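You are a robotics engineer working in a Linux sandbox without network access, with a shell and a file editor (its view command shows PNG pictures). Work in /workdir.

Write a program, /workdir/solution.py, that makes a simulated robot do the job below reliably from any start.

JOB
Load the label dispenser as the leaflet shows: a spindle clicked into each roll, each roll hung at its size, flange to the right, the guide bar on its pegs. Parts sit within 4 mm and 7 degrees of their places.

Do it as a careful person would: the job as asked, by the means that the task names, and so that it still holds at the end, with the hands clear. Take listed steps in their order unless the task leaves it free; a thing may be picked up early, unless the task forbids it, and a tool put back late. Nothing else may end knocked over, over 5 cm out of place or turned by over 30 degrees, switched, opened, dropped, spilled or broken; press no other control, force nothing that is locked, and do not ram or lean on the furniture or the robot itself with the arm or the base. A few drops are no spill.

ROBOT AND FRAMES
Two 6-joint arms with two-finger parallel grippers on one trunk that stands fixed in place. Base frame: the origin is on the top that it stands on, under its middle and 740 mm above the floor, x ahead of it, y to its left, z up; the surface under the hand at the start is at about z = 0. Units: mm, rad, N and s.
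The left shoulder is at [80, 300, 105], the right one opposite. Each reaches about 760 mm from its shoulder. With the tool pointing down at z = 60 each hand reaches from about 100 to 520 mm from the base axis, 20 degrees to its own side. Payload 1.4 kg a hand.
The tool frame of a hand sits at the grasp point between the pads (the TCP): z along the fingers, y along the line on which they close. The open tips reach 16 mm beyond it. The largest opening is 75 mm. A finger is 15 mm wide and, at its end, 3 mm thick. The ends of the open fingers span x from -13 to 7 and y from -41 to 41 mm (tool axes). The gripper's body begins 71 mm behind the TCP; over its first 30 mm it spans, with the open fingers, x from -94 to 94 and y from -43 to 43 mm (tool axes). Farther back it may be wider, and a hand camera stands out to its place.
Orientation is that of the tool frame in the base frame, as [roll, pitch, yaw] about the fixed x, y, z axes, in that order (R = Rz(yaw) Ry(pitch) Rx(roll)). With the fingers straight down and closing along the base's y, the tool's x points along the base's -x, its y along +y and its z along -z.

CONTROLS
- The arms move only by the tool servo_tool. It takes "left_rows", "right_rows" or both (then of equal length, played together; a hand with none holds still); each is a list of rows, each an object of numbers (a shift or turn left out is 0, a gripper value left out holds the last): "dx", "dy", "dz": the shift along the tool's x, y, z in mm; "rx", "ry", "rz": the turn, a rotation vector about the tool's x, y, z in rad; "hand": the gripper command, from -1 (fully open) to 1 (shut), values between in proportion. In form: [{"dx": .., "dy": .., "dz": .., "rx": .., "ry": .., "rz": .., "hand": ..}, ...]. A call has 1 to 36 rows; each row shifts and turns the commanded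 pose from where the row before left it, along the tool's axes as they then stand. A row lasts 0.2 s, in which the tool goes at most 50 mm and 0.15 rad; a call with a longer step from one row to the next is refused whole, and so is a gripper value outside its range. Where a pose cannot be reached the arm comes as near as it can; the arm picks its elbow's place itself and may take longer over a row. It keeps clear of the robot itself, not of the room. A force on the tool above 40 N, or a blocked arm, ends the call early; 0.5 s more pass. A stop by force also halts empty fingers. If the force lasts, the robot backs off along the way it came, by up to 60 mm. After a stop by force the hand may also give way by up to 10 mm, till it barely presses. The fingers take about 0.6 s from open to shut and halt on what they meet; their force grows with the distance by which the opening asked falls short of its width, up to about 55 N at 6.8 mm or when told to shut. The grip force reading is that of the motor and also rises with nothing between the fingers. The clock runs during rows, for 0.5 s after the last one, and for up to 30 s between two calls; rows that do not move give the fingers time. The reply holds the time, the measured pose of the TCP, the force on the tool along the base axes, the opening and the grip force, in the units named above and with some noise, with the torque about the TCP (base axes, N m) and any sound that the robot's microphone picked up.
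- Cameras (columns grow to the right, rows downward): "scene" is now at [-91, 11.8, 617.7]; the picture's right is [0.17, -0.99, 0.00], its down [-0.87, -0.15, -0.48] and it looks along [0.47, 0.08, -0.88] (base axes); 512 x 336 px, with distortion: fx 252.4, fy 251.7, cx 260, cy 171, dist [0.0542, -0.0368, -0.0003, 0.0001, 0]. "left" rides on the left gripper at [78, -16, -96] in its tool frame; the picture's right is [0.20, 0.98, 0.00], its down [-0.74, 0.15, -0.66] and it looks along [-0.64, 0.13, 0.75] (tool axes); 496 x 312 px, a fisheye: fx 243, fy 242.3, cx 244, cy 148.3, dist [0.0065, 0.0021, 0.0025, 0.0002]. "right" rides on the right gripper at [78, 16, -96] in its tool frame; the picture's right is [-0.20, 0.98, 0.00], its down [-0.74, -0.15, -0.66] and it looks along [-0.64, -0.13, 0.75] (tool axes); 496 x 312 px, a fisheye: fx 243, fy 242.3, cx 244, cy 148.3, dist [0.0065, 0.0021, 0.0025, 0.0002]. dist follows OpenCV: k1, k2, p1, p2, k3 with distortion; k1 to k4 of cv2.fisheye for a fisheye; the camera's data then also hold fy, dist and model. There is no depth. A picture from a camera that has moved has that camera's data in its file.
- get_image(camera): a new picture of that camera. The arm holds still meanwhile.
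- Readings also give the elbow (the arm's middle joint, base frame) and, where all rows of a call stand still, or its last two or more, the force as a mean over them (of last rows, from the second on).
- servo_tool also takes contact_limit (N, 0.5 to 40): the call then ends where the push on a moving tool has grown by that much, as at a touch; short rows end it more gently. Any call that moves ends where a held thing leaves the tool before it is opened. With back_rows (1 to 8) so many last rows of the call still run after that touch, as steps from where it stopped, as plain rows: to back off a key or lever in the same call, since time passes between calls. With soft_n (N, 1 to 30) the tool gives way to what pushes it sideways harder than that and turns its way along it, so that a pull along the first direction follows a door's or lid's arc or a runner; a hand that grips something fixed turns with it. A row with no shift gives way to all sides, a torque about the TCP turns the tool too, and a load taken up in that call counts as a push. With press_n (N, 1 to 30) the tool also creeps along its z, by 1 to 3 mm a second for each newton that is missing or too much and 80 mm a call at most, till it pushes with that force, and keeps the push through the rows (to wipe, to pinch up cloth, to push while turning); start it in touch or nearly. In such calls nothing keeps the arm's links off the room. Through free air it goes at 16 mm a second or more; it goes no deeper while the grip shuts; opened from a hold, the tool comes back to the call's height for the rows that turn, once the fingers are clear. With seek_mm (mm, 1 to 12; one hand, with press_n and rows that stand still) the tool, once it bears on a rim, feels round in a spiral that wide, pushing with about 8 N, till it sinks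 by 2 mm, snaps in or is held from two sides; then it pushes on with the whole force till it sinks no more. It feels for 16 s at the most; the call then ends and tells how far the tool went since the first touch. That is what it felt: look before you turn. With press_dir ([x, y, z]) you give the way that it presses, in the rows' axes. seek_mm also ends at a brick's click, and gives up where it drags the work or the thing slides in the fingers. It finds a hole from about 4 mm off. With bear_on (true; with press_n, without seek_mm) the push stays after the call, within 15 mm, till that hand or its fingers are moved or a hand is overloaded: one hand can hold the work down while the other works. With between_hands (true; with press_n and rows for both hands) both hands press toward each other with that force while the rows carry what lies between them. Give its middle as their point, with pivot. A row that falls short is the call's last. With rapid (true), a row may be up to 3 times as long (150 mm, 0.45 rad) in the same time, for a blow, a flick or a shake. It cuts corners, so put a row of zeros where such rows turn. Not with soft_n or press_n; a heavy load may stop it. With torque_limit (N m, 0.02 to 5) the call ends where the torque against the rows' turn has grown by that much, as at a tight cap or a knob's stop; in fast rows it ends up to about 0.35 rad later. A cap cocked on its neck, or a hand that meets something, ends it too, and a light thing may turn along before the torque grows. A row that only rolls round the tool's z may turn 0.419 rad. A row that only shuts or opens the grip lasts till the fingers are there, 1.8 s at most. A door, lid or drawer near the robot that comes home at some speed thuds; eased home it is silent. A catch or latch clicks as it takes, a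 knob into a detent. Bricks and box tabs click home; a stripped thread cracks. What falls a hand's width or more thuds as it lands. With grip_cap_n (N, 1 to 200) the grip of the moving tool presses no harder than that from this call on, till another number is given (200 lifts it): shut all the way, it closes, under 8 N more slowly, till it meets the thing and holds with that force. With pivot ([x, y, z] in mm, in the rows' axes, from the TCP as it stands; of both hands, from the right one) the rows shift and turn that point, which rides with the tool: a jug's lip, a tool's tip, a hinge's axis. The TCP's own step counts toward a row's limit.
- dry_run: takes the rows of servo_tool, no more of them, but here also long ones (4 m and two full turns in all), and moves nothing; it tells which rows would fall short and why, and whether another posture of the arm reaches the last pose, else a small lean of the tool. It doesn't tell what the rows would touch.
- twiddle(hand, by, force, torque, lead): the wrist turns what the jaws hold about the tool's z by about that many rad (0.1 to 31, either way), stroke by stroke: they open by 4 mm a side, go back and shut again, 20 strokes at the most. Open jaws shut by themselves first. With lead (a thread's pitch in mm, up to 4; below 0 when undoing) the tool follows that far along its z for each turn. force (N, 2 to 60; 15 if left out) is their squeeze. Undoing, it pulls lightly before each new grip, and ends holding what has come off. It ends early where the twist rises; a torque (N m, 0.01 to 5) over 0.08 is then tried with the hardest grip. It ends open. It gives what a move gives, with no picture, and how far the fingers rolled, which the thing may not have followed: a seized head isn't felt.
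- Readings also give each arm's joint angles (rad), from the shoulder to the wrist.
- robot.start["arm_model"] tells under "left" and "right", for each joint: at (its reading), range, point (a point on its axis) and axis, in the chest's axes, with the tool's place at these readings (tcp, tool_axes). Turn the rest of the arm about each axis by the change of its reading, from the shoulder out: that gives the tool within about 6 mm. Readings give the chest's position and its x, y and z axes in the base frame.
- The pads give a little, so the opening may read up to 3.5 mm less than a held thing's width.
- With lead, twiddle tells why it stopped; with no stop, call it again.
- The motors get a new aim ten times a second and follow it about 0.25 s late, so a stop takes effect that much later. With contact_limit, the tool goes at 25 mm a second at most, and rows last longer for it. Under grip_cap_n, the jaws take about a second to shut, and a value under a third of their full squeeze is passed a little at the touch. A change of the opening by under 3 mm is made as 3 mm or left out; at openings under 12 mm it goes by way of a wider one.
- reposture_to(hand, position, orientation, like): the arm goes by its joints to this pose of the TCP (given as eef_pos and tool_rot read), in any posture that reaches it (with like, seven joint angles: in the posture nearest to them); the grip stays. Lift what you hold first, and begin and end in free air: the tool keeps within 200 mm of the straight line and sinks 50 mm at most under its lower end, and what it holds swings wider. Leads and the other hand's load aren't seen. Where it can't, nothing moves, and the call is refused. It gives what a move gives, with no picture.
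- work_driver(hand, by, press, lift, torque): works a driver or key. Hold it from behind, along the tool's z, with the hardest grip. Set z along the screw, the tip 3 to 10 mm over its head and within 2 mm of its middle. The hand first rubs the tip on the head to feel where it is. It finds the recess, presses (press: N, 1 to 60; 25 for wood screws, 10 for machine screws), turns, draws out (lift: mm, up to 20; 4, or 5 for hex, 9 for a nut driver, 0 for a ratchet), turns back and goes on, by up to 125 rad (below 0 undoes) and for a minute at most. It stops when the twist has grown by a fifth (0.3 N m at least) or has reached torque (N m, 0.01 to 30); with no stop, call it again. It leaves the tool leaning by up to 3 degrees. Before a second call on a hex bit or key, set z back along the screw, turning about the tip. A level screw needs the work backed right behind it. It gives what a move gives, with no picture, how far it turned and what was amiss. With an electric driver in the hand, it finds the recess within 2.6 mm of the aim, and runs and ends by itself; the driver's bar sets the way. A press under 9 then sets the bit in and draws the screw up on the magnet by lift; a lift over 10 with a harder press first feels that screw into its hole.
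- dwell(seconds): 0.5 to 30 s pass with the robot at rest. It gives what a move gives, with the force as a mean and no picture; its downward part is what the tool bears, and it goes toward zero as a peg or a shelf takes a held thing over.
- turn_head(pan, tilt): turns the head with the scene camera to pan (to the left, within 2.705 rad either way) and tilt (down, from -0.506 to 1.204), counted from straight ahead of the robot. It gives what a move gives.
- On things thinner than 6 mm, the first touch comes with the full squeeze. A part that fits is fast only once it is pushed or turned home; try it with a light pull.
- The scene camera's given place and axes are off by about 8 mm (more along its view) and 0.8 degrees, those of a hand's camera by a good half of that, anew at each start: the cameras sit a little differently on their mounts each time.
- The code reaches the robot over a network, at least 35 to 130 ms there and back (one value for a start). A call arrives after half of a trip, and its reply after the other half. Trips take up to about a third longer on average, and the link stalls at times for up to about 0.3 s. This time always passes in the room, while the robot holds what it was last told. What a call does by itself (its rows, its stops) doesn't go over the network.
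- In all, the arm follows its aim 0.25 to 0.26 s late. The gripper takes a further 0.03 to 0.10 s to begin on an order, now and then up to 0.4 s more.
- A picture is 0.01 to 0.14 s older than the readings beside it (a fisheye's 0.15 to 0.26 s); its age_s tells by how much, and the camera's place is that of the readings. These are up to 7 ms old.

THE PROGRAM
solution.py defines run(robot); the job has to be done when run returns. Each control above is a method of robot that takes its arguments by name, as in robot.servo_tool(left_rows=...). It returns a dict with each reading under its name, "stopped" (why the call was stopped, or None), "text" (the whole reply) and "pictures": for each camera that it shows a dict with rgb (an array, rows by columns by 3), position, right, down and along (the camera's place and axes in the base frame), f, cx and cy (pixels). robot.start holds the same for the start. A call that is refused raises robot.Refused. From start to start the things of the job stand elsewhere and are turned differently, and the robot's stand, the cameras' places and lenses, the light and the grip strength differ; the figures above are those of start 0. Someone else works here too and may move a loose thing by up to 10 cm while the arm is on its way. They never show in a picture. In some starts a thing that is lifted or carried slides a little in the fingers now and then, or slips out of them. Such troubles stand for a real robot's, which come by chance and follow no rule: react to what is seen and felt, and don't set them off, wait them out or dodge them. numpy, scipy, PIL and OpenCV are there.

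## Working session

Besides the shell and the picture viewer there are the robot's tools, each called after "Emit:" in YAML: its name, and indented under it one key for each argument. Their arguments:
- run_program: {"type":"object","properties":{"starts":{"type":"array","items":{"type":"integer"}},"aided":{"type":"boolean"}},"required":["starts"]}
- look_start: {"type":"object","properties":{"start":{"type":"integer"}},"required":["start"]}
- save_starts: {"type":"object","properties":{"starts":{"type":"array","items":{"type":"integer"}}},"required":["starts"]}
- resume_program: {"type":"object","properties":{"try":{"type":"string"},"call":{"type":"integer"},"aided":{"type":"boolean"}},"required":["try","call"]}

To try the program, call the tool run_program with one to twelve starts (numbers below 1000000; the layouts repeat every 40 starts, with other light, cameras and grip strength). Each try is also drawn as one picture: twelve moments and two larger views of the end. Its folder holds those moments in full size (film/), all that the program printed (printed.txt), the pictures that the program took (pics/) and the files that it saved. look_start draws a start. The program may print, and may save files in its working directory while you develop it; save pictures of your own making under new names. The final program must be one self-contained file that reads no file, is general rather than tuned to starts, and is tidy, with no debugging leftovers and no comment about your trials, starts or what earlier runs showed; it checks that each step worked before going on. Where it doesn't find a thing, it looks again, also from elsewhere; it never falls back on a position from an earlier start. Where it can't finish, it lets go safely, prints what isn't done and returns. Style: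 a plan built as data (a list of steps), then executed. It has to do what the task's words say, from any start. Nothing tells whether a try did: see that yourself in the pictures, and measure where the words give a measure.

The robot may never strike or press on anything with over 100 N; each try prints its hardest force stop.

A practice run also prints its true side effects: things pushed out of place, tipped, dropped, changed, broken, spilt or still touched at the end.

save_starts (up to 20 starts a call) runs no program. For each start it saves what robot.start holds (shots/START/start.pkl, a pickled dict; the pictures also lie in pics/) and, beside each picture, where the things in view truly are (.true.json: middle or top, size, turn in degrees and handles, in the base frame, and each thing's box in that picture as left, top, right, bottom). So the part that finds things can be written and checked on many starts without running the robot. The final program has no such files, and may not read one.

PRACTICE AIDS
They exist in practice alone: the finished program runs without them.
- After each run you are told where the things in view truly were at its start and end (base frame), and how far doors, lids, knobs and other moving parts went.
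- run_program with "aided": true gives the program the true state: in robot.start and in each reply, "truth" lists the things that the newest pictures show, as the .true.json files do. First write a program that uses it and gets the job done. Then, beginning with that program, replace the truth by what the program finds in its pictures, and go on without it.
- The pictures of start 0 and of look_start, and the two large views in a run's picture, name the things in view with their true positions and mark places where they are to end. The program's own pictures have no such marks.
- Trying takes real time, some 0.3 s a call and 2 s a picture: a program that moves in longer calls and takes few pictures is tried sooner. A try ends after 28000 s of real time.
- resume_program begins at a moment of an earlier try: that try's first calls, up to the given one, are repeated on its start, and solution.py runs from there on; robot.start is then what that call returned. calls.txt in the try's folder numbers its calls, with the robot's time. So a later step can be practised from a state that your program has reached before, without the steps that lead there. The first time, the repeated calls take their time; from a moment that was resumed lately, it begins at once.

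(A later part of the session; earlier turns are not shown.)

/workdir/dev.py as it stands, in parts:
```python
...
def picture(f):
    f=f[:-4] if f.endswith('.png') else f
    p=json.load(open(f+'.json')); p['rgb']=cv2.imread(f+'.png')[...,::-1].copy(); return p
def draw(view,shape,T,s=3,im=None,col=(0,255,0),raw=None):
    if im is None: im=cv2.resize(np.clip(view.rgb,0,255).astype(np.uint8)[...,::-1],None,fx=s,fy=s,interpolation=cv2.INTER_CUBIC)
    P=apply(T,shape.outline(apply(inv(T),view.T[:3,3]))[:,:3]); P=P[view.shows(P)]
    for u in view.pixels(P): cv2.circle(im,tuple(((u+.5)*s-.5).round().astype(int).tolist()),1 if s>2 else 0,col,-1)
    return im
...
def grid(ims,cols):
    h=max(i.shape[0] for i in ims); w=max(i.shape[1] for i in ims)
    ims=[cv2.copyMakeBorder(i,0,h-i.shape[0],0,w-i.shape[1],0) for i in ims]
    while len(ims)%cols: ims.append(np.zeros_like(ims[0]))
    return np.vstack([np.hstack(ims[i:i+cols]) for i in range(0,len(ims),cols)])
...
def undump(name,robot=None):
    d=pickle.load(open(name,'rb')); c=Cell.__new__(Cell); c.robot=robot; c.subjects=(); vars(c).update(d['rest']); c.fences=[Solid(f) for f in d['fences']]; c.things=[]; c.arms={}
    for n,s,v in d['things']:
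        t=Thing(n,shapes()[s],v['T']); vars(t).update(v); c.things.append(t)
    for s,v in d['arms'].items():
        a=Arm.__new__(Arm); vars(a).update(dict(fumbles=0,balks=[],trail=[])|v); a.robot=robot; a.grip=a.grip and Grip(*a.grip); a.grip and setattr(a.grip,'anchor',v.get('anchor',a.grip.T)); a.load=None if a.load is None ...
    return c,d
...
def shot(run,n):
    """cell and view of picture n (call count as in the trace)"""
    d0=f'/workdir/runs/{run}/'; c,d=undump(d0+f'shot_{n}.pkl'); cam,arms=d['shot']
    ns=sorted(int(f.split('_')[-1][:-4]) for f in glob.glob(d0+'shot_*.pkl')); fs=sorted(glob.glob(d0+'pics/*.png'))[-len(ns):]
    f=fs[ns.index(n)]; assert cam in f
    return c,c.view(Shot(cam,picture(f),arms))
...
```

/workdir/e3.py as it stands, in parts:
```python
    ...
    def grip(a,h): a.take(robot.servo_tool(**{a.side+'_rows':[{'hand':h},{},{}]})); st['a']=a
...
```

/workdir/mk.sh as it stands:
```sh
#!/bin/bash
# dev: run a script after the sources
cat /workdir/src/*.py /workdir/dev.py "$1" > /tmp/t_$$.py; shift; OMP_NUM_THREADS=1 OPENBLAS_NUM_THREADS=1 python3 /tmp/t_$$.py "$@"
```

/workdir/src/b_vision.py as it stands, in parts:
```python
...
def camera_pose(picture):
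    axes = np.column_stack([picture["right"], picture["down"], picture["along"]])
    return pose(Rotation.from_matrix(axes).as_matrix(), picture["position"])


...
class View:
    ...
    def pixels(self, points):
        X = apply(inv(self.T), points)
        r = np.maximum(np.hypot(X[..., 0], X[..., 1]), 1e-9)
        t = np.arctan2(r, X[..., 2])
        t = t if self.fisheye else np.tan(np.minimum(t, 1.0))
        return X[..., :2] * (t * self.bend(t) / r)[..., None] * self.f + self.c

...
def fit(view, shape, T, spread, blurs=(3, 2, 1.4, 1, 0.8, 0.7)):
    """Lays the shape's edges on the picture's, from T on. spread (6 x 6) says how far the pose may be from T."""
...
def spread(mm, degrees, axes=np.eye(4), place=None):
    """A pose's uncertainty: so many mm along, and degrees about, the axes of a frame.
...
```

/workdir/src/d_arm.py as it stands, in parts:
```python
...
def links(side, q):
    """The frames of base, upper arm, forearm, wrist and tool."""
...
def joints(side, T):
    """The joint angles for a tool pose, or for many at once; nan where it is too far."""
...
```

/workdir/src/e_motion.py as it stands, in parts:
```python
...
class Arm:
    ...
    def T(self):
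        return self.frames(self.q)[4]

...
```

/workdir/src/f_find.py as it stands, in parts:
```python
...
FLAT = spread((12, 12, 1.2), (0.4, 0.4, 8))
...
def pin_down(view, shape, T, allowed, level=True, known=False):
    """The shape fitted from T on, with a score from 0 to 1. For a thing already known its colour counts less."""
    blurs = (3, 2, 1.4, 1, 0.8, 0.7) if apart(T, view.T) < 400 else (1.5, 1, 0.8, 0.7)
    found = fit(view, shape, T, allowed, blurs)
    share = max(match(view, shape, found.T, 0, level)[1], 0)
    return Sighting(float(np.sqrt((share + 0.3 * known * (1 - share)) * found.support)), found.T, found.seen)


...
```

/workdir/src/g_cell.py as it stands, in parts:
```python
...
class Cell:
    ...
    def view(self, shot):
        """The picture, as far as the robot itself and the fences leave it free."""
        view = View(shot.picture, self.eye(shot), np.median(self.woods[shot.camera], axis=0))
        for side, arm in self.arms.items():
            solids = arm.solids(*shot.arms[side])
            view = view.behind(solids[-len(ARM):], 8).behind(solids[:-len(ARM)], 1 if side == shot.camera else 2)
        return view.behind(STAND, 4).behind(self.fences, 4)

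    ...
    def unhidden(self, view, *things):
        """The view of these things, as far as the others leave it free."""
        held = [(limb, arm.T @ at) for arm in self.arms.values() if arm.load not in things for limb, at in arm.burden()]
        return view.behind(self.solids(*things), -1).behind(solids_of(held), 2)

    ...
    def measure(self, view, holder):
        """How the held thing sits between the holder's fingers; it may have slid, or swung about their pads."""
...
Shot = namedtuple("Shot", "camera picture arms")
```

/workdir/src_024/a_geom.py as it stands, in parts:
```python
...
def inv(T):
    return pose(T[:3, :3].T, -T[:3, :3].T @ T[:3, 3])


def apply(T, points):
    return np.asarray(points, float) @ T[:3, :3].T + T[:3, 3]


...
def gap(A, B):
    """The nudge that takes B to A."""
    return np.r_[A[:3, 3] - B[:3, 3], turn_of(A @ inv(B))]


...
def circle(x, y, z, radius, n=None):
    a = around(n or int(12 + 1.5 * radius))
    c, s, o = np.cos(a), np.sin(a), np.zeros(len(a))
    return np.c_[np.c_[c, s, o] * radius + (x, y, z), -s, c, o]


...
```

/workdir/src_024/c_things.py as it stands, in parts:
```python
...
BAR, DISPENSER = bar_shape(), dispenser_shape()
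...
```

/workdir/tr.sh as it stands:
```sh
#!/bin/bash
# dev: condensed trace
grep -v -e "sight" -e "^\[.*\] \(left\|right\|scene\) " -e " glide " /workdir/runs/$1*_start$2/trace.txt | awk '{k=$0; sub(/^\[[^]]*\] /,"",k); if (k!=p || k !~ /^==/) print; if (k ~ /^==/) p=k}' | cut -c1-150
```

Emit:
resume_program:
  try: "026_start14"
  call: 482
  aided: true

```text
start 14: the program ran to its end; ended at 814 s after 2 calls; force stops 0; side effects: reel bar is still touched; picture: runs/028_start14/film.png
truly, at the start (base frame, mm): dispenser base middle [276.0, -80.0, 32.0], turned -94.0 degrees; label roll middle [211.0, 113.0, 28.0], turned 175.0 degrees; label roll middle [387.0, 241.0, 10.0], turned 38.0 degrees; label roll middle [253.0, 236.0, 10.0], turned -45.0 degrees; guide bar middle [139.0, -58.0, 6.0], turned -112.0 degrees; roll spindle middle [196.0, -279.0, 28.0], turned 91.0 degrees; roll spindle middle [276.0, -278.0, 28.0], turned 91.0 degrees; roll spindle middle [418.0, -54.0, 15.0], turned 28.0 degrees; cone holder middle [400.0, -422.0, 21.0], turned -90.0 degrees; spindle block middle [276.0, -278.0, 9.0], turned -89.0 degrees; cone holder middle [315.0, -422.0, 21.0], turned -90.0 degrees; cone holder middle [230.0, -422.0, 21.0], turned -90.0 degrees; cone dish middle [399.0, -505.0, 6.0], turned -90.0 degrees; loading block middle [245.0, 136.0, 9.0], turned -85.0 degrees; cone dish middle [307.0, -505.0, 6.0], turned -90.0 degrees; cone dish middle [215.0, -505.0, 6.0], turned -90.0 degrees
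truly, at the end (base frame, mm): dispenser base middle [276.0, -80.0, 32.0], turned -94.0 degrees; label roll middle [294.0, -7.0, 52.0], turned -4.0 degrees; label roll middle [289.0, -78.0, 52.0], turned 176.0 degrees; label roll middle [284.0, -150.0, 52.0], turned 177.0 degrees; guide bar middle [252.0, -80.0, 39.0], turned -94.0 degrees; roll spindle middle [284.0, -152.0, 52.0], turned -3.0 degrees; roll spindle middle [289.0, -80.0, 52.0], turned -4.0 degrees; roll spindle middle [294.0, -9.0, 52.0], turned 176.0 degrees; loading block middle [245.0, 135.0, 9.0], turned -85.0 degrees; label dispenser leaflet middle [548.0, 20.0, 133.0], turned -89.0 degrees; spindle block middle [276.0, -278.0, 9.0], turned -89.0 degrees
right [250.2  35.6  51.3]
time_s: 814.2
left_eef_pos: [387.9, 300.1, 502.4]
left_tool_rot: [0.005, 1.285, 0.002]
left_force: [0.1, 0.2, 1.0]
left_mean force: [0.32, -0.4, 0.03]
left_ft_torque: [-0.02, 0.05, 0.03]
left_width: 18.6
left_finger_force: 0.2
left_joint angles: [-0.005, -0.557, 0.0, 1.742, 0.099, 1.562, 0.002]
left_elbow: [-60.0, 299.1, 329.1]
right_eef_pos: [248.2, 34.9, 51.7]
right_tool_rot: [-3.128, 0.054, -1.665]
right_force: [2.0, 3.5, 10.5]
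right_mean force: [-0.12, 0.72, 10.25]
right_ft_torque: [0.14, 0.02, 0.06]
right_width: 13.4
right_finger_force: 58.4
right_joint angles: [1.098, 0.565, 0.0, 1.381, 1.141, 1.564, -0.379]
right_elbow: [134.0, -155.9, 327.9]
right joints allow a turn about the tool's z of: [2.443, -1.745]
the right tool went since the first touch: [-0.1, -1.2, -0.1]
chest position: [0.1, -0.0, 104.9]
chest axes: [[1.0, 0.0, 0.0001], [0.0, 1.0, 0.0], [-0.0001, 0.0, 1.0]]
head pan, tilt: [0.0, 1.049]
[-2.  -0.7  0.4]
[{'name': 'guide bar', 'centre': [252.0, -80.0, 39.0], 'size': [236.0, 14.0, 12.0], 'yaw': -94.0, 'tilt': 1, 'foot_top_z': [33.0, 45.0]}]
```

```bash
cd /workdir && cat > t.py <<'E'
c,d=undump('/workdir/runs/026_start14/shot_473.pkl')
a=c.arms['right']; ims=[]
p0=picture(sorted(glob.glob('/workdir/runs/026_start14/pics/*right.png'))[0])
for f in ('/workdir/runs/027_start14/pics/542_right.png',glob.glob('/workdir/runs/028_start14/pics/*right.png')[0]):
    p=picture(f)
    nominal=inv(links('right',a.first)[4])@camera_pose(picture('/workdir/shots/14/pics/000_right.png'))
    a.q=joints('right',camera_pose(p)@inv(nominal))
    v=c.view(Shot('right',p,{s:(x.q,x.width) for s,x in c.arms.items()}))
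    D0=c['dispenser'].T.copy()
    c.measure(v,a); B=a.T@a.grip.T
    vv=c.unhidden(v,c['dispenser'])
    s=pin_down(vv,DISPENSER,D0,FLAT); s2=fit(vv,DISPENSER,D0,spread(4,2))
    print(s.score,gap(s.T,D0)*[1,1,1,57,57,57],gap(s2.T,D0)*[1,1,1,57,57,57])
    for D in (D0,s.T,s2.T): print('holes in dispenser',apply(inv(D)@B,[(108,0,-6),(-108,0,-6)]).ravel())
    im=draw(vv,DISPENSER,s.T,4); im=draw(c.unhidden(v,a.load),BAR,B,4,im,(255,255,0))
    for u in v.pixels(apply(s.T,np.vstack([circle(-108,-40,33,2.8)[:,:3],circle(-108,-40,14.6,7.5)[:,:3]]))): cv2.circle(im,tuple(((u+.5)*4).astype(int).tolist()),1,(255,0,255),-1)
    ims.append(im[0:800,600:1400])
cv2.imwrite('v/a.png',np.hstack(ims))
E
./mk.sh t.py
```

```text
[0s c0 p0]   in hand 0.8 [-1.24 -0.29  0.24 -0.09 -0.15 -0.03] 
0.7404237262647286 [-1.19  2.45 -0.24  0.26  0.16 -0.08] [-1.09  2.58 -0.49  0.43  0.18 -0.03]
holes in dispenser [-108.85  -37.49   32.42  107.12  -38.33   35.97]
holes in dispenser [-106.57  -36.39   32.06  109.38  -36.94   36.56]
holes in dispenser [-106.56  -36.39   32.    109.38  -37.14   37.1 ]
[0s c0 p0]   in hand 0.8 [-1.07 -0.21 -0.35 -0.09  0.03  0.  ] 
0.5595283145962601 [-4.32 -1.66 -0.63  0.16  0.03  0.02] [-4.15  0.56 -1.97  2.71  0.47 -0.02]
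holes in dispenser [-109.02  -40.38   32.    106.96  -38.45   29.97]
holes in dispenser [-111.08  -36.16   32.28  104.9   -34.31   30.85]
holes in dispenser [-110.19  -36.6    28.4   105.65  -34.6    36.51]
```

View /workdir/v/a.png

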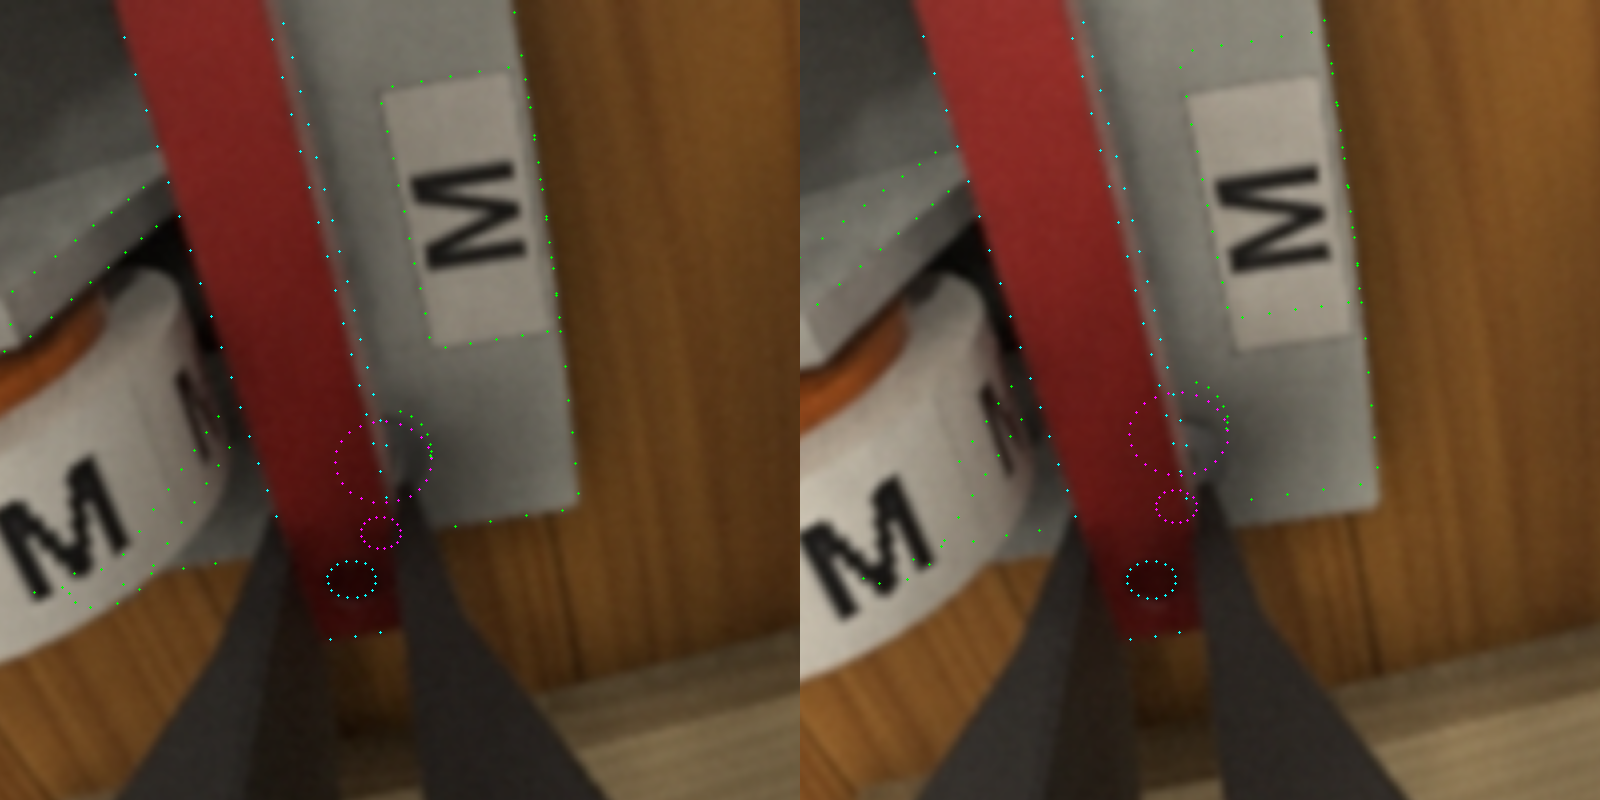

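```bash
cd /workdir && ./tr.sh 026 14 | grep -v -e lower -e circle | tail -32; ./tr.sh 026 2 | grep -v -e lower -e circle | tail -42
```

```text
[726s c427 p427]   in hand 0.79 [ 0.34 -0.12 -1.96  0.    0.26  0.65] err [-0.2  0.4 -1.1] t90
[749s c446 p446] == put the guide bar on its pegs
[753s c449 p449] guide bar take R w14z3t0x108 tilt0 c2.8
[767s c459 p453]   shut right 13.4
[771s c463 p463]   in hand 0.82 [-1.54 -0.5   1.19  0.42 -0.42 -0.1 ] err [-0.4 -0.2 -0.2] t0
[771s c463 p463] guide bar put R w14z3t0x107 tilt1 c2.2
[775s c466 p466]   in hand 0.81 [-1.67 -0.48  0.94  0.19 -0.23 -0.11] err [-0.1 -0.8 -1.8] t1
[780s c469 p469]   in hand 0.82 [-0.88 -0.32 -0.14  0.06 -0.12 -0.16] err [ 0.  -2.   0.8] t16
[787s c473 p473]   in hand 0.81 [-1.13 -0.4   0.19 -0.13 -0.22 -0.14] err [ 0.6 -1.1 -0.3] t0
[857s c509 p473] TROUBLE the guide bar stops 17 mm above its place
[874s c517 p517] guide bar put R w14z3t0x107 tilt0 c2.8
[886s c521 p521]   in hand 0.8 [-1.14 -0.42 -1.2   0.11  0.44 -0.13] err [-1.  -0.3 -3. ] t2
[890s c524 p524]   in hand 0.83 [-1.23 -0.59 -1.18  0.47  0.56 -0.22] err [ 2.1 -2.1 -2. ] t17
[896s c528 p528]   in hand 0.79 [-1.07 -0.41 -1.97 -0.08  0.81 -0.11] err [ 0.6 -0.1 -1.6] t2
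[972s c569 p528] TROUBLE the guide bar stops 17 mm above its place
[1006s c587 p587] guide bar take R w14z3t0x108 tilt0 c2.9
[1019s c596 p591]   shut right 13.4
[1024s c600 p600]   in hand 0.81 [-1.   -0.3   0.08  0.7  -0.07 -0.06] err [-1.4  0.3  0.4] t0
[1024s c600 p600] guide bar put R w14z3t0x108 tilt1 c2.7
[1027s c603 p603]   in hand 0.81 [-1.28 -0.53  0.84  0.01 -0.35 -0.18] err [ 0.5 -1.1 -0.1] t1
[1032s c606 p606]   in hand 0.85 [-1.23 -0.5   0.54  0.46 -0.21 -0.15] err [ 0.7 -2.  -0.1] t16
[1038s c610 p610]   in hand 0.81 [-1.14 -0.51  0.37 -0.12 -0.26 -0.21] err [-0.8  0.7 -0.7] t1
[1109s c646 p610] TROUBLE the guide bar stops 17 mm above its place
[1125s c654 p654] guide bar put R w14z3t0x107 tilt0 c2.7
[1136s c658 p658]   in hand 0.81 [-1.19 -0.34 -1.43 -0.06  0.66 -0.04] err [-1.  -0.3 -2.6] t2
[1140s c661 p661]   in hand 0.86 [-1.36 -0.61 -1.15  0.38  0.65 -0.17] err [ 1.3 -1.9 -2.4] t17
[1147s c665 p665]   in hand 0.79 [-0.8  -0.29 -2.28 -0.04  0.81 -0.02] err [ 0.4 -0.2 -2. ] t2
[1222s c706 p665] TROUBLE the guide bar stops 17 mm above its place
[1250s c721 p721] guide bar NOWAY
[1250s c721 p721] TROUBLE no grip serves to move the guide bar
[1269s c730 p730] guide bar NOWAY
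[1269s c730 p730] TROUBLE no grip serves to move the guide bar
[790s c466 p466]   in hand 0.8 [ 0.11  1.25  0.62 -0.27 -2.32 -0.01] err [-2.7  0.1  0.4] t74
[791s c468 p468]   pass 0.81 [-0.41  3.   -1.73  0.82  1.22 -0.3 ] [-0.64  2.8  -2.01  0.78  1.51 -0.97]
[796s c472 p468]   shut right 54.2
[801s c476 p476]   in hand 0.79 [-0.19 -0.11 -0.66 -0.   -0.06  0.12] err [-2.5  2.9 -1.3] t74
[804s c477 p476] blue roll put R w56z3t90 tilt15 c1.6
[811s c480 p480]   in hand 0.77 [-0.08 -0.09 -0.75 -0.    0.14 -0.06] err [-1.4  1.   0.4] t91
[814s c483 p483]   in hand 0.77 [-0.03 -0.05 -0.86 -0.    0.08 -0.04] err [ 0.4 -0.8  1.6] t90
[835s c500 p500] == put the guide bar on its pegs
[845s c504 p504] guide bar take L w14z3t0x108 tilt0 c2.2
[856s c512 p508]   shut left 13.3
[861s c516 p516]   in hand 0.88 [-1.32  2.26  1.79 -1.9  -0.15  0.34] err [-0.6  3.4 -1.5] t1
[861s c516 p516] guide bar put L w14z4t0x107 tilt2 c1.8
[865s c519 p519]   in hand 0.9 [-2.25  2.84  4.88 -2.23 -1.22  0.48] err [-0.7  3.5 -5.1] t2
[868s c522 p522]   in hand 0.86 [ 0.84  2.4  -1.66  0.27  0.4   0.61] err [-1.6 -0.2 -2.7] t16
[873s c526 p526]   in hand 0.91 [-1.04  3.14  1.73 -2.25 -0.35  0.53] err [-2.1  4.9 -6. ] t0
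[940s c558 p526] TROUBLE the guide bar stops 14 mm above its place
[960s c568 p568] guide bar put L w14z7t2x105 tilt3 c1.9
[971s c572 p572]   in hand 0.9 [-1.03  3.05  2.12 -2.13 -0.49  0.52] err [-2.2  2.4 -6.2] t2
[975s c575 p575]   in hand 0.85 [ 0.62  2.28 -1.58  0.11  0.5   0.49] err [-1.6 -0.2 -1.9] t16
[980s c579 p579]   in hand 0.91 [-1.11  2.96  1.88 -2.25 -0.4   0.43] err [-2.5  3.8 -5.8] t0
[1057s c622 p579] TROUBLE the guide bar stops 14 mm above its place
[1095s c642 p642] guide bar take L w14z3t0x108 tilt0 c2.4
[1106s c650 p646]   shut left 13.3
[1111s c654 p654]   in hand 0.86 [-0.5   0.76 -0.75 -1.12 -0.02 -0.47] err [ 2.4 -0.1  0.8] t0
[1111s c654 p654] guide bar put L w14z2t0x108 tilt1 c3.8
[1122s c658 p658]   in hand 0.91 [-1.54  1.54  1.86 -2.09 -0.74 -0.25] err [-2.3  2.8 -5.3] t1
[1126s c661 p661]   in hand 0.88 [-1.24  1.72  0.9  -1.54 -0.38 -0.01] err [-1.2  0.1 -3.5] t16
[1131s c665 p665]   in hand 0.91 [-1.55  1.8   2.01 -2.1  -0.82 -0.1 ] err [-2.3  3.6 -5.5] t1
[1196s c697 p665] TROUBLE the guide bar stops 14 mm above its place
[1217s c707 p707] guide bar put L w14z3t1x107 tilt2 c2.3
[1229s c711 p711]   in hand 0.9 [-1.69  2.76  2.33 -2.26 -0.87  0.34] err [-2.6  3.4 -6.2] t2
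[1232s c714 p714]   in hand 0.86 [-0.22  1.92 -1.67  0.39  0.31  0.31] err [-1.5 -0.3 -0.8] t17
[1238s c718 p718]   in hand 0.9 [-1.58  2.7   1.79 -2.29 -0.71  0.34] err [-2.7  3.1 -4.9] t1
[1308s c754 p718] TROUBLE the guide bar stops 14 mm above its place
[1340s c771 p771] guide bar take L w14z3t10x110 tilt10 c3.8
[1357s c779 p775]   shut left 13.3
[1363s c783 p783]   in hand 0.89 [-1.46  1.54  0.58 -1.2  -0.2  -0.29] err [-0.9  3.1 -1.8] t0
[1363s c783 p783] guide bar put L w14z4t10x108 tilt10 c2.1
[1366s c786 p786]   in hand 0.91 [-2.22  1.86  2.3  -1.73 -0.66 -0.27] err [-1.7  1.2 -3.7] t2
[1369s c789 p789]   in hand 0.89 [-1.49  1.73  0.8  -1.27 -0.22 -0.23] err [-1.5 -0.1 -1.9] t15
[1374s c793 p793]   in hand 0.91 [-2.28  2.    2.53 -1.81 -0.79 -0.23] err [-3.   2.2 -4.5] t2
[1444s c832 p793] TROUBLE the guide bar stops 14 mm above its place
```

```bash
cd /workdir && grep -v -e "^\[.*\] \(left\|right\|scene\) " runs/026_start5/trace.txt | cut -c1-150 | grep -v circle | sed -n '/== stand a spindle in roll L/,$p' | head -150
```

```text
[360s c189 p189] == stand a spindle in roll L
[360s c189 p189] spindle take R w12z23t-45 tilt45 c1.7
[371s c194 p194]   sight spindle 0.8 [ 337.34 -202.53   28.91] 0 err [-1.7 -2.5  0.9] t0
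[377s c198 p194]   shut right 10.4
[383s c202 p202]   in hand 0.87 [-2.78 -0.42  2.21 -0.4  -0.31  0.39] err [-0.3  0.7  1.3] t2
[383s c202 p202] == stand a spindle in roll L
[383s c202 p202] spindle put R w12z23t-45 tilt45 c1.5
[388s c205 p205]   in hand 0.86 [-2.79 -0.27  2.31 -0.44  0.11  0.44] err [-3.5  2.5  3. ] t1
[388s c205 p205]   sight black roll 0.87 [269.67 247.2   30.87] 1 err [-3.3  2.2  2.9] t0
[392s c208 p208]   in hand 0.87 [-2.86 -0.3   2.33 -0.3  -0.    0.3 ] err [-4.5  2.3  3.1] t1
[392s c208 p208]   sight loading block 0.9 [268.2  247.95   2.16] 1 err [-4.8  4.9  2.2] t0
[392s c208 p208]   sight black roll 0.86 [268.92 248.64  30.34] 1 err [-4.1  3.6  2.3] t0
[394s c210 p208]    lower [-0.17  0.21 26.19] [1.3 3.  1.3]
[396s c211 p208]    lower [-0.19 -1.44 13.96] [-1.8 -3.7  0.1]
[398s c212 p208]    lower [ 0.48  2.29 11.8 ] [1.  0.5 3.5]
[399s c213 p208]    lower [ 0.9   4.61 10.91] [1.3 2.6 4.9]
[400s c214 p208]    lower [ 3.1   3.8  10.24] [ 0.3 -0.7  4.6]
[405s c216 p208]    lower [ 1.18  5.13 10.7 ] [-0.7 -4.8  0.1]
[406s c217 p208]    lower [ 1.08  5.   10.33] [-0.6 -3.6  2.2]
[412s c219 p208]    lower [ 0.96  4.72 10.94] [1.4 1.5 3. ]
[414s c220 p208]    lower [ 0.78  4.69 10.45] [-1.2 -2.3  3.3]
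[419s c222 p208]    lower [ 1.05  4.68 10.89] [-2.2 -6.3 -0.3]
[421s c223 p208]    lower [ 0.67  4.87 10.58] [1.4 3.  5.6]
[427s c225 p208]    lower [ 0.51  3.66 11.15] [ 0.1 -1.2  1.5]
[428s c226 p208]    lower [ 0.35  3.71 10.47] [-2.6 -6.4  2.3]
[431s c227 p208] TROUBLE the spindle stops 10 mm above its place
[440s c233 p233]   sight guide bar 0.78 [92.72 59.67  6.27] 0 err [-1.3  0.7  0.3] t0
[440s c233 p233]   sight black roll 0.7 [270.65 245.64  27.94] 0 err [-3.3 -1.4 -0.1] t0
[440s c233 p233]   sight blue roll 0.8 [154.64 271.67  24.72] 34 err [-1.4  1.7  0.7] t34
[440s c233 p233]   sight spindle 0.78 [ 311.63 -269.9    12.65] 65 err [-4.4 -0.9 -2.3] t67
[440s c233 p233] == lay roll L on the loading block
[449s c236 p236]   sight loading block 0.86 [273.19 243.89   1.34] 0 err [0.2 0.9 1.3] t0
[449s c236 p236]   sight black roll 0.84 [274.11 247.51  28.29] 0 err [0.1 0.5 0.3] t0
[449s c236 p236] == stand a spindle in roll L
[449s c236 p236] spindle put R w12z23t-45 tilt45 c1.5
[461s c240 p240]   in hand 0.87 [-2.79 -0.52  2.26 -0.08  0.15  0.08] err [-4.7  2.6  4. ] t1
[461s c240 p240]   sight black roll 0.88 [269.48 250.19  30.64] 1 err [-4.5  3.2  2.6] t0
[464s c243 p243]   in hand 0.87 [-2.81 -0.47  2.22  0.02  0.02 -0.02] err [-4.8  2.6  3.5] t1
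[464s c243 p243]   sight loading block 0.9 [268.2  247.45   1.95] 1 err [-4.8  4.4  1.9] t0
[464s c243 p243]   sight black roll 0.87 [269.53 250.38  29.91] 1 err [-4.5  3.4  1.9] t0
[467s c245 p243]    lower [-0.82  0.71 25.73] [0.  1.5 1.4]
[468s c246 p243]    lower [ 0.49  0.24 19.14] [0.2 1.6 2.2]
[470s c247 p243]    lower [-0.07  3.13 14.22] [1.9 3.7 2. ]
[471s c248 p243]    lower [ 0.54  4.75 12.85] [2.1 4.7 5.6]
[472s c249 p243]    lower [ 2.57  3.12 11.85] [0.8 2.  5. ]
[478s c251 p243]    lower [ 0.57  5.2  11.45] [ 0.8 -0.9  2. ]
[479s c252 p243]    lower [ 3.01  4.22 10.81] [-0.3  1.   4.3]
[485s c254 p243]    lower [ 1.05  5.31 11.36] [-1.8 -6.3 -0.2]
[486s c255 p243]    lower [ 0.86  5.2  11.05] [-0.5 -2.   2.7]
[492s c257 p243]    lower [ 0.52  4.49 11.51] [-1.8 -6.5 -0.3]
[493s c258 p243]    lower [ 0.35  4.58 11.19] [0.4 0.6 3.3]
[499s c260 p243]    lower [ 0.81  4.63 11.48] [-1.1 -4.9  1.3]
[500s c261 p243]    lower [ 0.38  4.89 10.74] [ 0.2 -3.   1.9]
[503s c262 p243] TROUBLE the spindle stops 11 mm above its place
[512s c268 p268]   sight guide bar 0.77 [92.75 59.59  6.26] 0 err [-1.3  0.6  0.3] t0
[512s c268 p268]   sight black roll 0.74 [271.69 248.9   27.94] 0 err [-2.3 -0.1 -0.1] t0
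[512s c268 p268]   sight blue roll 0.8 [154.4  271.93  24.85] 34 err [-1.6  1.9  1.8] t33
[512s c268 p268]   sight spindle 0.78 [ 311.92 -269.65   12.75] 65 err [-4.1 -0.7 -2.3] t67
[512s c268 p268] == lay roll L on the loading block
[521s c271 p271]   sight loading block 0.85 [270.36 244.46   0.56] 0 err [-2.6  1.5  0.6] t0
[521s c271 p271]   sight black roll 0.8 [271.81 250.17  28.06] 0 err [-2.2  1.2  0.1] t0
[521s c271 p271] == stand a spindle in roll L
[534s c275 p271]    lower [-0.28  0.07 15.74] [-3.1 -0.7  1.8]
[536s c276 p271]    lower [1.23 0.47 9.41] [-0.4 -0.4  0.6]
[537s c277 p271]    lower [0.36 0.17 0.93] [ 0.  -0.6  1.5]
[543s c282 p282]   sight spindle 0.82 [355.26 -96.11  14.54] 67 err [-0.7 -0.1 -0.5] t67
[543s c282 p282] == lay roll L on the loading block
[543s c282 p282] black roll take L w56z3t0 tilt0 c1.8
[555s c287 p287]   sight loading block 0.86 [272.39 243.24   0.8 ] 0 err [-0.6  0.2  0.8] t0
[555s c287 p287]   sight black roll 0.84 [273.42 249.43  28.41] 1 err [-0.6  0.4  0.4] t0
[562s c291 p287]   shut left 54.4
[566s c295 p295]   in hand 0.82 [-0.22 -0.56 -1.66  0.09 -1.02  0.  ] err [-1.5 -0.   1.1] t0
[566s c295 p295] == lay roll L on the loading block
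[566s c295 p295] black roll put L w56z1t1 tilt1 c1.1
[572s c298 p298]   in hand 0.83 [-0.23 -0.53 -1.68  0.09 -1.05  0.  ] err [-1.9  0.3  0.5] t1
[572s c298 p298]   sight loading block 0.91 [271.15 244.47   0.66] 0 err [-1.9  1.5  0.7] t0
[580s c303 p298]    lower [ 0.61 -0.57  1.15] [ 0.1 -0.5  2.2]
[585s c307 p307]   sight loading block 0.89 [271.2  244.24   0.6 ] 0 err [-1.8  1.2  0.6] t0
[585s c307 p307]   sight black roll 0.83 [271.24 243.7   28.49] 1 err [-1.8  0.7  0.5] t0
[585s c307 p307] == stand a spindle in roll L
[585s c307 p307] spindle take R w12z23t-45 tilt26 c1.8
[597s c312 p312]   sight spindle 0.85 [ 315.06 -271.75   14.47] 67 err [-0.9 -2.7 -0.5] t67
[604s c316 p312]   shut right 10.4
[609s c320 p320]   in hand 0.85 [ 1.4  -1.32 -0.63  0.59  1.07 -0.6 ] err [-0.8 -0.4 -0.5] t67
[609s c320 p320] == stand a spindle in roll L
[609s c320 p320] spindle put R w12z24t-46 tilt46 c1.5
[617s c323 p323]   in hand 0.86 [ 0.96 -1.01  0.09  0.47  0.9  -0.48] err [-3.8  3.3  3.3] t1
[617s c323 p323]   sight black roll 0.88 [269.23 246.28  31.09] 0 err [-3.8  3.3  3.1] t0
[620s c326 p326]   in hand 0.86 [ 0.99 -0.96 -0.02  0.46  0.86 -0.47] err [-4.2  3.4  2.8] t1
[620s c326 p326]   sight black roll 0.87 [268.8  246.15  30.66] 1 err [-4.2  3.1  2.7] t0
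[626s c331 p326]       glide [-0.05  0.06  0.68  0.15  0.05  0.16]
[627s c332 p326]    lower [-1.57  0.78 27.81] [1.8 3.8 0.5]
[629s c333 p326]    lower [ 1.25 -0.14 22.39] [-0.7  0.9  2.5]
[630s c334 p326]    lower [-0.96 -0.2  14.39] [-0.5 -0.5  0.1]
[632s c335 p326]    lower [ 2.34  0.11 11.03] [0.3 1.2 3.1]
[633s c336 p326]    lower [-0.39 -0.02 -1.5 ] [1.4 1.7 1.7]
[637s c340 p340]   sight loading block 0.88 [271.41 245.62   3.28] 1 err [-1.6  2.5  3.3] t0
[637s c340 p340]   sight black roll 0.79 [271.03 245.43  31.33] 1 err [-1.   2.4  3.3] t0
[637s c340 p340] == click the spindle into roll L
[649s c345 p345]   sight loading block 0.89 [271.53 242.85   1.05] 0 err [-1.5 -0.1  1.1] t0
[649s c345 p345]   sight black roll 0.78 [271.28 242.38  28.89] 2 err [-0.7 -0.6  0.9] t0
[654s c349 p345]   shut left 10.4
[657s c350 p345]     TEXT None ['heard: snap']
[657s c350 p345]   press 18 [-0.25 -0.12 29.07] [ 5.1  0.8 19. ]
[661s c353 p345] == hang roll L at its size
[661s c353 p345] black roll take L w12z23t30 tilt30 c1.6
[669s c357 p357]   sight loading block 0.87 [272.25 243.63   1.23] 0 err [-0.8 -0.4  1.2] t0
[669s c357 p357]   sight black roll 0.78 [271.36 242.35  29.49] 1 err [-0.6  0.3  1.5] t0
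[676s c362 p357]   shut left 10.4
[682s c366 p366]   in hand 0.84 [-0.62 -0.58 -0.23 -0.13 -1.84 -0.08] err [-1.3 -0.   1.1] t1
[682s c366 p366] == hang roll L at its size
[682s c366 p366] black roll pass>R w56z3t90 c2.7
[694s c371 p371]   in hand 0.84 [-0.35 -0.61 -0.44  0.09 -1.05  0.06] err [-1.4 -1.9  1.5] t79
[695s c373 p373]   pass 0.77 [-1.12  2.99 -1.86  0.28  0.87 -0.29] [-1.75  2.91 -2.25  0.29  1.36 -1.12]
[702s c377 p373]   shut right 54.0
[706s c381 p381]   in hand 0.77 [ 0.17 -0.48  0.14  0.    0.86  0.2 ] err [-3.   1.  -1.3] t78
[710s c382 p381] == hang roll L at its size
[710s c382 p381] black roll put R w56z2t89 tilt1 c0.9
[716s c385 p385]   in hand 0.8 [-0.15 -0.5   0.41  0.    0.95  0.12] err [-1.9  0.3 -0.6] t91
[716s c385 p385]   sight dispenser 0.79 [255.49 -34.15   0.45] 0 err [-2.   0.8  0.5] t0
[719s c388 p388]   in hand 0.81 [-0.24 -0.52  0.54  0.    1.03  0.11] err [-1.8  1.1 -0.8] t90
[719s c388 p388]   sight dispenser 0.77 [255.53 -34.02   0.16] 0 err [-1.9  1.1  0.2] t0
[724s c393 p388]       glide [0.68 0.62 0.15 0.37 0.04 0.18]
[725s c394 p388]       glide [-0.47 -0.78  1.16 -0.28  0.04  0.09]
[726s c395 p388]       glide [ 0.99  0.81  0.55  0.29 -0.15 -0.1 ]
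[727s c396 p388]       glide [-1.72 -0.55 -0.81 -0.28  0.26  0.09]
[728s c397 p388]       glide [ 0.98 -0.59 -0.37  0.07 -0.14 -0.09]
[730s c398 p388]    lower [ 0.15 -0.46  1.53] [1.  2.6 1.4]
[731s c399 p388]    lower [ 0.16  0.37 -1.3 ] [1.9 2.6 0.4]
[734s c401 p388]    lower [-0.36 -0.03  3.59] [-0.3 -0.1  0.7]
[736s c402 p388]    lower [ 0.26  0.18 -1.49] [0.3 0.2 1.2]
[738s c404 p388]    lower [-0.42  0.82  9.4 ] [2.7 3.5 0.3]
[740s c405 p388]    lower [0.62 0.38 2.55] [0.2 0.4 1.7]
[741s c406 p388]    lower [-0.35  0.56 -0.94] [-1.6 -1.   2.2]
[745s c410 p410]   sight dispenser 0.79 [256.52 -34.87   0.67] 0 err [-1.   0.3  0.7] t0
[745s c410 p410]   sight black roll 0.7 [256.   -32.54  51.96] 90 err [-1.   0.5 -0. ] t90
[745s c410 p410] == lay roll XL on the loading block
[745s c410 p410] blue roll take R w56z-3t-75 tilt41 c7.4
[752s c414 p414]   sight loading block 0.86 [268.24 245.78   2.45] 0 err [-4.7  1.7  2.5] t0
[752s c414 p414]   sight blue roll 0.78 [148.77 273.62  28.55] 25 err [-7.2  3.6  5.6] t33
[752s c414 p414] == lay roll XL on the loading block
[752s c414 p414] blue roll take R w56z3t-75 tilt50 c6.9
[755s c417 p417]   sight blue roll 0.74 [152.09 273.72  26.46] 30 err [-3.9  3.7  3.5] t33
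[761s c422 p417]       glide [ 0.3  -0.82 -4.36 -0.3   0.15  0.01]
[762s c423 p417]       glide [-1.14 -1.14  0.22 -0.56  0.01 -0.09]
[763s c424 p417]       glide [ 1.03  0.98  1.02  0.24 -0.03 -0.04]
[767s c428 p417] TROUBLE the right hand is held back
[778s c435 p435]   sight guide bar 0.77 [92.74 59.55  6.24] 0 err [-1.3  0.6  0.2] t0
[778s c435 p435]   sight blue roll 0.76 [153.96 271.58  25.37] 29 err [-2.   1.6  2.4] t33
[778s c435 p435]   sight spindle 0.77 [353.79 -95.86  13.15] 67 err [-2.2  0.1 -1.8] t67
```

```bash
cd /workdir && grep -v -e "^\[.*\] \(left\|right\|scene\) " runs/026_start5/trace.txt | cut -c1-150 | grep -v circle | sed -n '/c428/,$p' | head -50; cat > t.py <<'E'
a=cv2.imread('shots/5/pics/000_scene.png')
c,v=shot('026_start5',417)
im=draw(v,c['blue roll'].shape,c['blue roll'].T,2)
cv2.imwrite('v/a.png',grid([cv2.resize(a,None,fx=2,fy=2,interpolation=cv2.INTER_CUBIC),im],2))
for t in c.things: print(t.name,None if t.T is None else (t.T[:3,3],t.T[:3,2],t.T[:3,0]))
E
./mk.sh t.py
```

```text
[767s c428 p417] TROUBLE the right hand is held back
[778s c435 p435]   sight guide bar 0.77 [92.74 59.55  6.24] 0 err [-1.3  0.6  0.2] t0
[778s c435 p435]   sight blue roll 0.76 [153.96 271.58  25.37] 29 err [-2.   1.6  2.4] t33
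[778s c435 p435]   sight spindle 0.77 [353.79 -95.86  13.15] 67 err [-2.2  0.1 -1.8] t67
[778s c435 p435] == lay roll XL on the loading block
[787s c438 p438]   sight loading block 0.91 [270.77 243.26   1.42] 0 err [-2.2 -0.7  1.4] t0
[787s c438 p438] == lay roll XL on the loading block
[791s c441 p441]   sight loading block 0.91 [272.4  243.03   1.54] 0 err [-0.6 -0.9  1.5] t0
[791s c441 p441]   sight blue roll 0.81 [155.1  269.39  24.63] 31 err [-0.9 -0.6  1.6] t33
[791s c441 p441] == lay roll XL on the loading block
[791s c441 p441] blue roll take R w56z-3t-75 tilt44 c11.1
[803s c445 p445]   sight blue roll 0.74 [147.67 274.57  29.59] 23 err [-8.3  4.6  6.6] t33
[803s c445 p445] == lay roll XL on the loading block
[803s c445 p445] blue roll take R w56z6t-75 tilt53 c11.6
[806s c448 p448]   sight blue roll 0.72 [142.75 279.87  30.42] 18 err [-13.2   9.9   7.4] t33
[806s c448 p448] == lay roll XL on the loading block
[806s c448 p448] blue roll NOWAY
[806s c448 p448] TROUBLE no grip serves to move the blue roll
[818s c455 p455]   sight guide bar 0.76 [92.71 59.59  6.21] 0 err [-1.3  0.6  0.2] t0
[818s c455 p455]   sight blue roll 0.77 [155.82 273.88  20.62] 26 err [-0.2  3.9 -2.4] t33
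[818s c455 p455]   sight spindle 0.75 [353.58 -95.61  12.97] 67 err [-2.4  0.4 -2. ] t67
[818s c455 p455] == lay roll XL on the loading block
[828s c458 p458]   sight loading block 0.9 [272.24 245.45   0.76] 0 err [-0.8  1.5  0.8] t0
[828s c458 p458]   sight blue roll 0.8 [155.27 272.38  23.5 ] 33 err [-0.7  2.4  0.5] t33
[828s c458 p458] == lay roll XL on the loading block
[828s c458 p458] blue roll take R w56z-3t-75 tilt43 c11.2
[842s c462 p462]   sight blue roll 0.75 [148.16 274.17  28.9 ] 24 err [-7.8  4.2  5.9] t33
[842s c462 p462] == lay roll XL on the loading block
[842s c462 p462] blue roll take R w56z6t-75 tilt52 c12.5
[845s c465 p465]   sight blue roll 0.73 [143.1  279.85  30.28] 18 err [-12.9   9.9   7.3] t33
[845s c465 p465] == lay roll XL on the loading block
[845s c465 p465] blue roll NOWAY
[845s c465 p465] TROUBLE no grip serves to move the blue roll
[856s c472 p472]   sight guide bar 0.77 [92.78 59.58  6.25] 0 err [-1.2  0.6  0.2] t0
[856s c472 p472]   sight blue roll 0.77 [155.87 273.94  20.54] 28 err [-0.1  3.9 -2.5] t33
[856s c472 p472]   sight spindle 0.77 [353.62 -95.71  13.04] 67 err [-2.4  0.3 -2. ] t67
[856s c472 p472] == lay roll XL on the loading block
[866s c475 p475]   sight loading block 0.9 [273.51 243.78   1.25] 0 err [ 0.5 -0.2  1.3] t0
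[866s c475 p475]   sight blue roll 0.79 [156.5  270.35  23.75] 33 err [0.5 0.3 0.8] t33
[866s c475 p475] == lay roll XL on the loading block
[866s c475 p475] blue roll take R w56z-3t-75 tilt43 c10.9
[879s c479 p479]   sight blue roll 0.75 [148.21 274.14  29.08] 24 err [-7.8  4.1  6.1] t33
[879s c479 p479] == lay roll XL on the loading block
[879s c479 p479] blue roll take R w56z3t-75 tilt52 c12.8
[882s c482 p482]   sight blue roll 0.59 [150.17 274.95  28.32] 25 err [-5.8  5.   5.3] t33
[888s c487 p482] TROUBLE the right hand is held back
[899s c494 p494]   sight guide bar 0.77 [92.73 59.61  6.26] 0 err [-1.3  0.6  0.3] t0
[899s c494 p494]   sight blue roll 0.77 [155.83 273.93  20.54] 27 err [-0.2  3.9 -2.5] t33
[899s c494 p494]   sight spindle 0.76 [353.6  -95.8   12.99] 67 err [-2.4  0.2 -2. ] t67
dispenser (array([256.52, -34.87,   0.67]), array([0., 0., 1.]), array([-0.01, -1.  ,  0.  ]))
loading block (array([268.24, 245.78,   2.45]), array([ 0.01, -0.01,  1.  ]), array([ 1.  ,  0.03, -0.  ]))
spindle block (array([ 254.66, -200.98,    0.82]), array([-0.,  0.,  1.]), array([ 1.  , -0.01,  0.  ]))
guide bar (array([92.75, 59.59,  6.26]), array([-0., -0.,  1.]), array([-0.16,  0.99,  0.  ]))
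white roll (array([258.43,  39.03,  51.54]), array([ 0.01, -1.  , -0.02]), array([-0.  ,  0.02, -1.  ]))
black roll (array([256.  , -32.54,  51.96]), array([ 0.  , -1.  , -0.01]), array([-0.  ,  0.01, -1.  ]))
blue roll (array([148.77, 273.62,  28.55]), array([-0.36,  0.24,  0.9 ]), array([0.93, 0.05, 0.36]))
cone holder (array([ 262.38, -372.75,   21.  ]), array([ 0., -0.,  1.]), array([ 1., -0., -0.]))
cone dish (array([ 253.82, -454.2 ,    5.33]), array([ 0., -0.,  1.]), array([ 1.,  0., -0.]))
spindle (array([355.26, -96.11,  14.54]), array([ 0.31, -0.86,  0.4 ]), array([ 0.27, -0.32, -0.91]))
cone holder (array([ 349.13, -374.16,   20.44]), array([-0.,  0.,  1.]), array([ 1., -0.,  0.]))
cone dish (array([ 344.07, -452.56,    5.32]), array([ 0., -0.,  1.]), array([ 1.,  0., -0.]))
cone holder (array([ 283.63, -614.51,   21.14]), array([ 0., -0.,  1.]), array([ 1., -0., -0.]))
cone dish None
```

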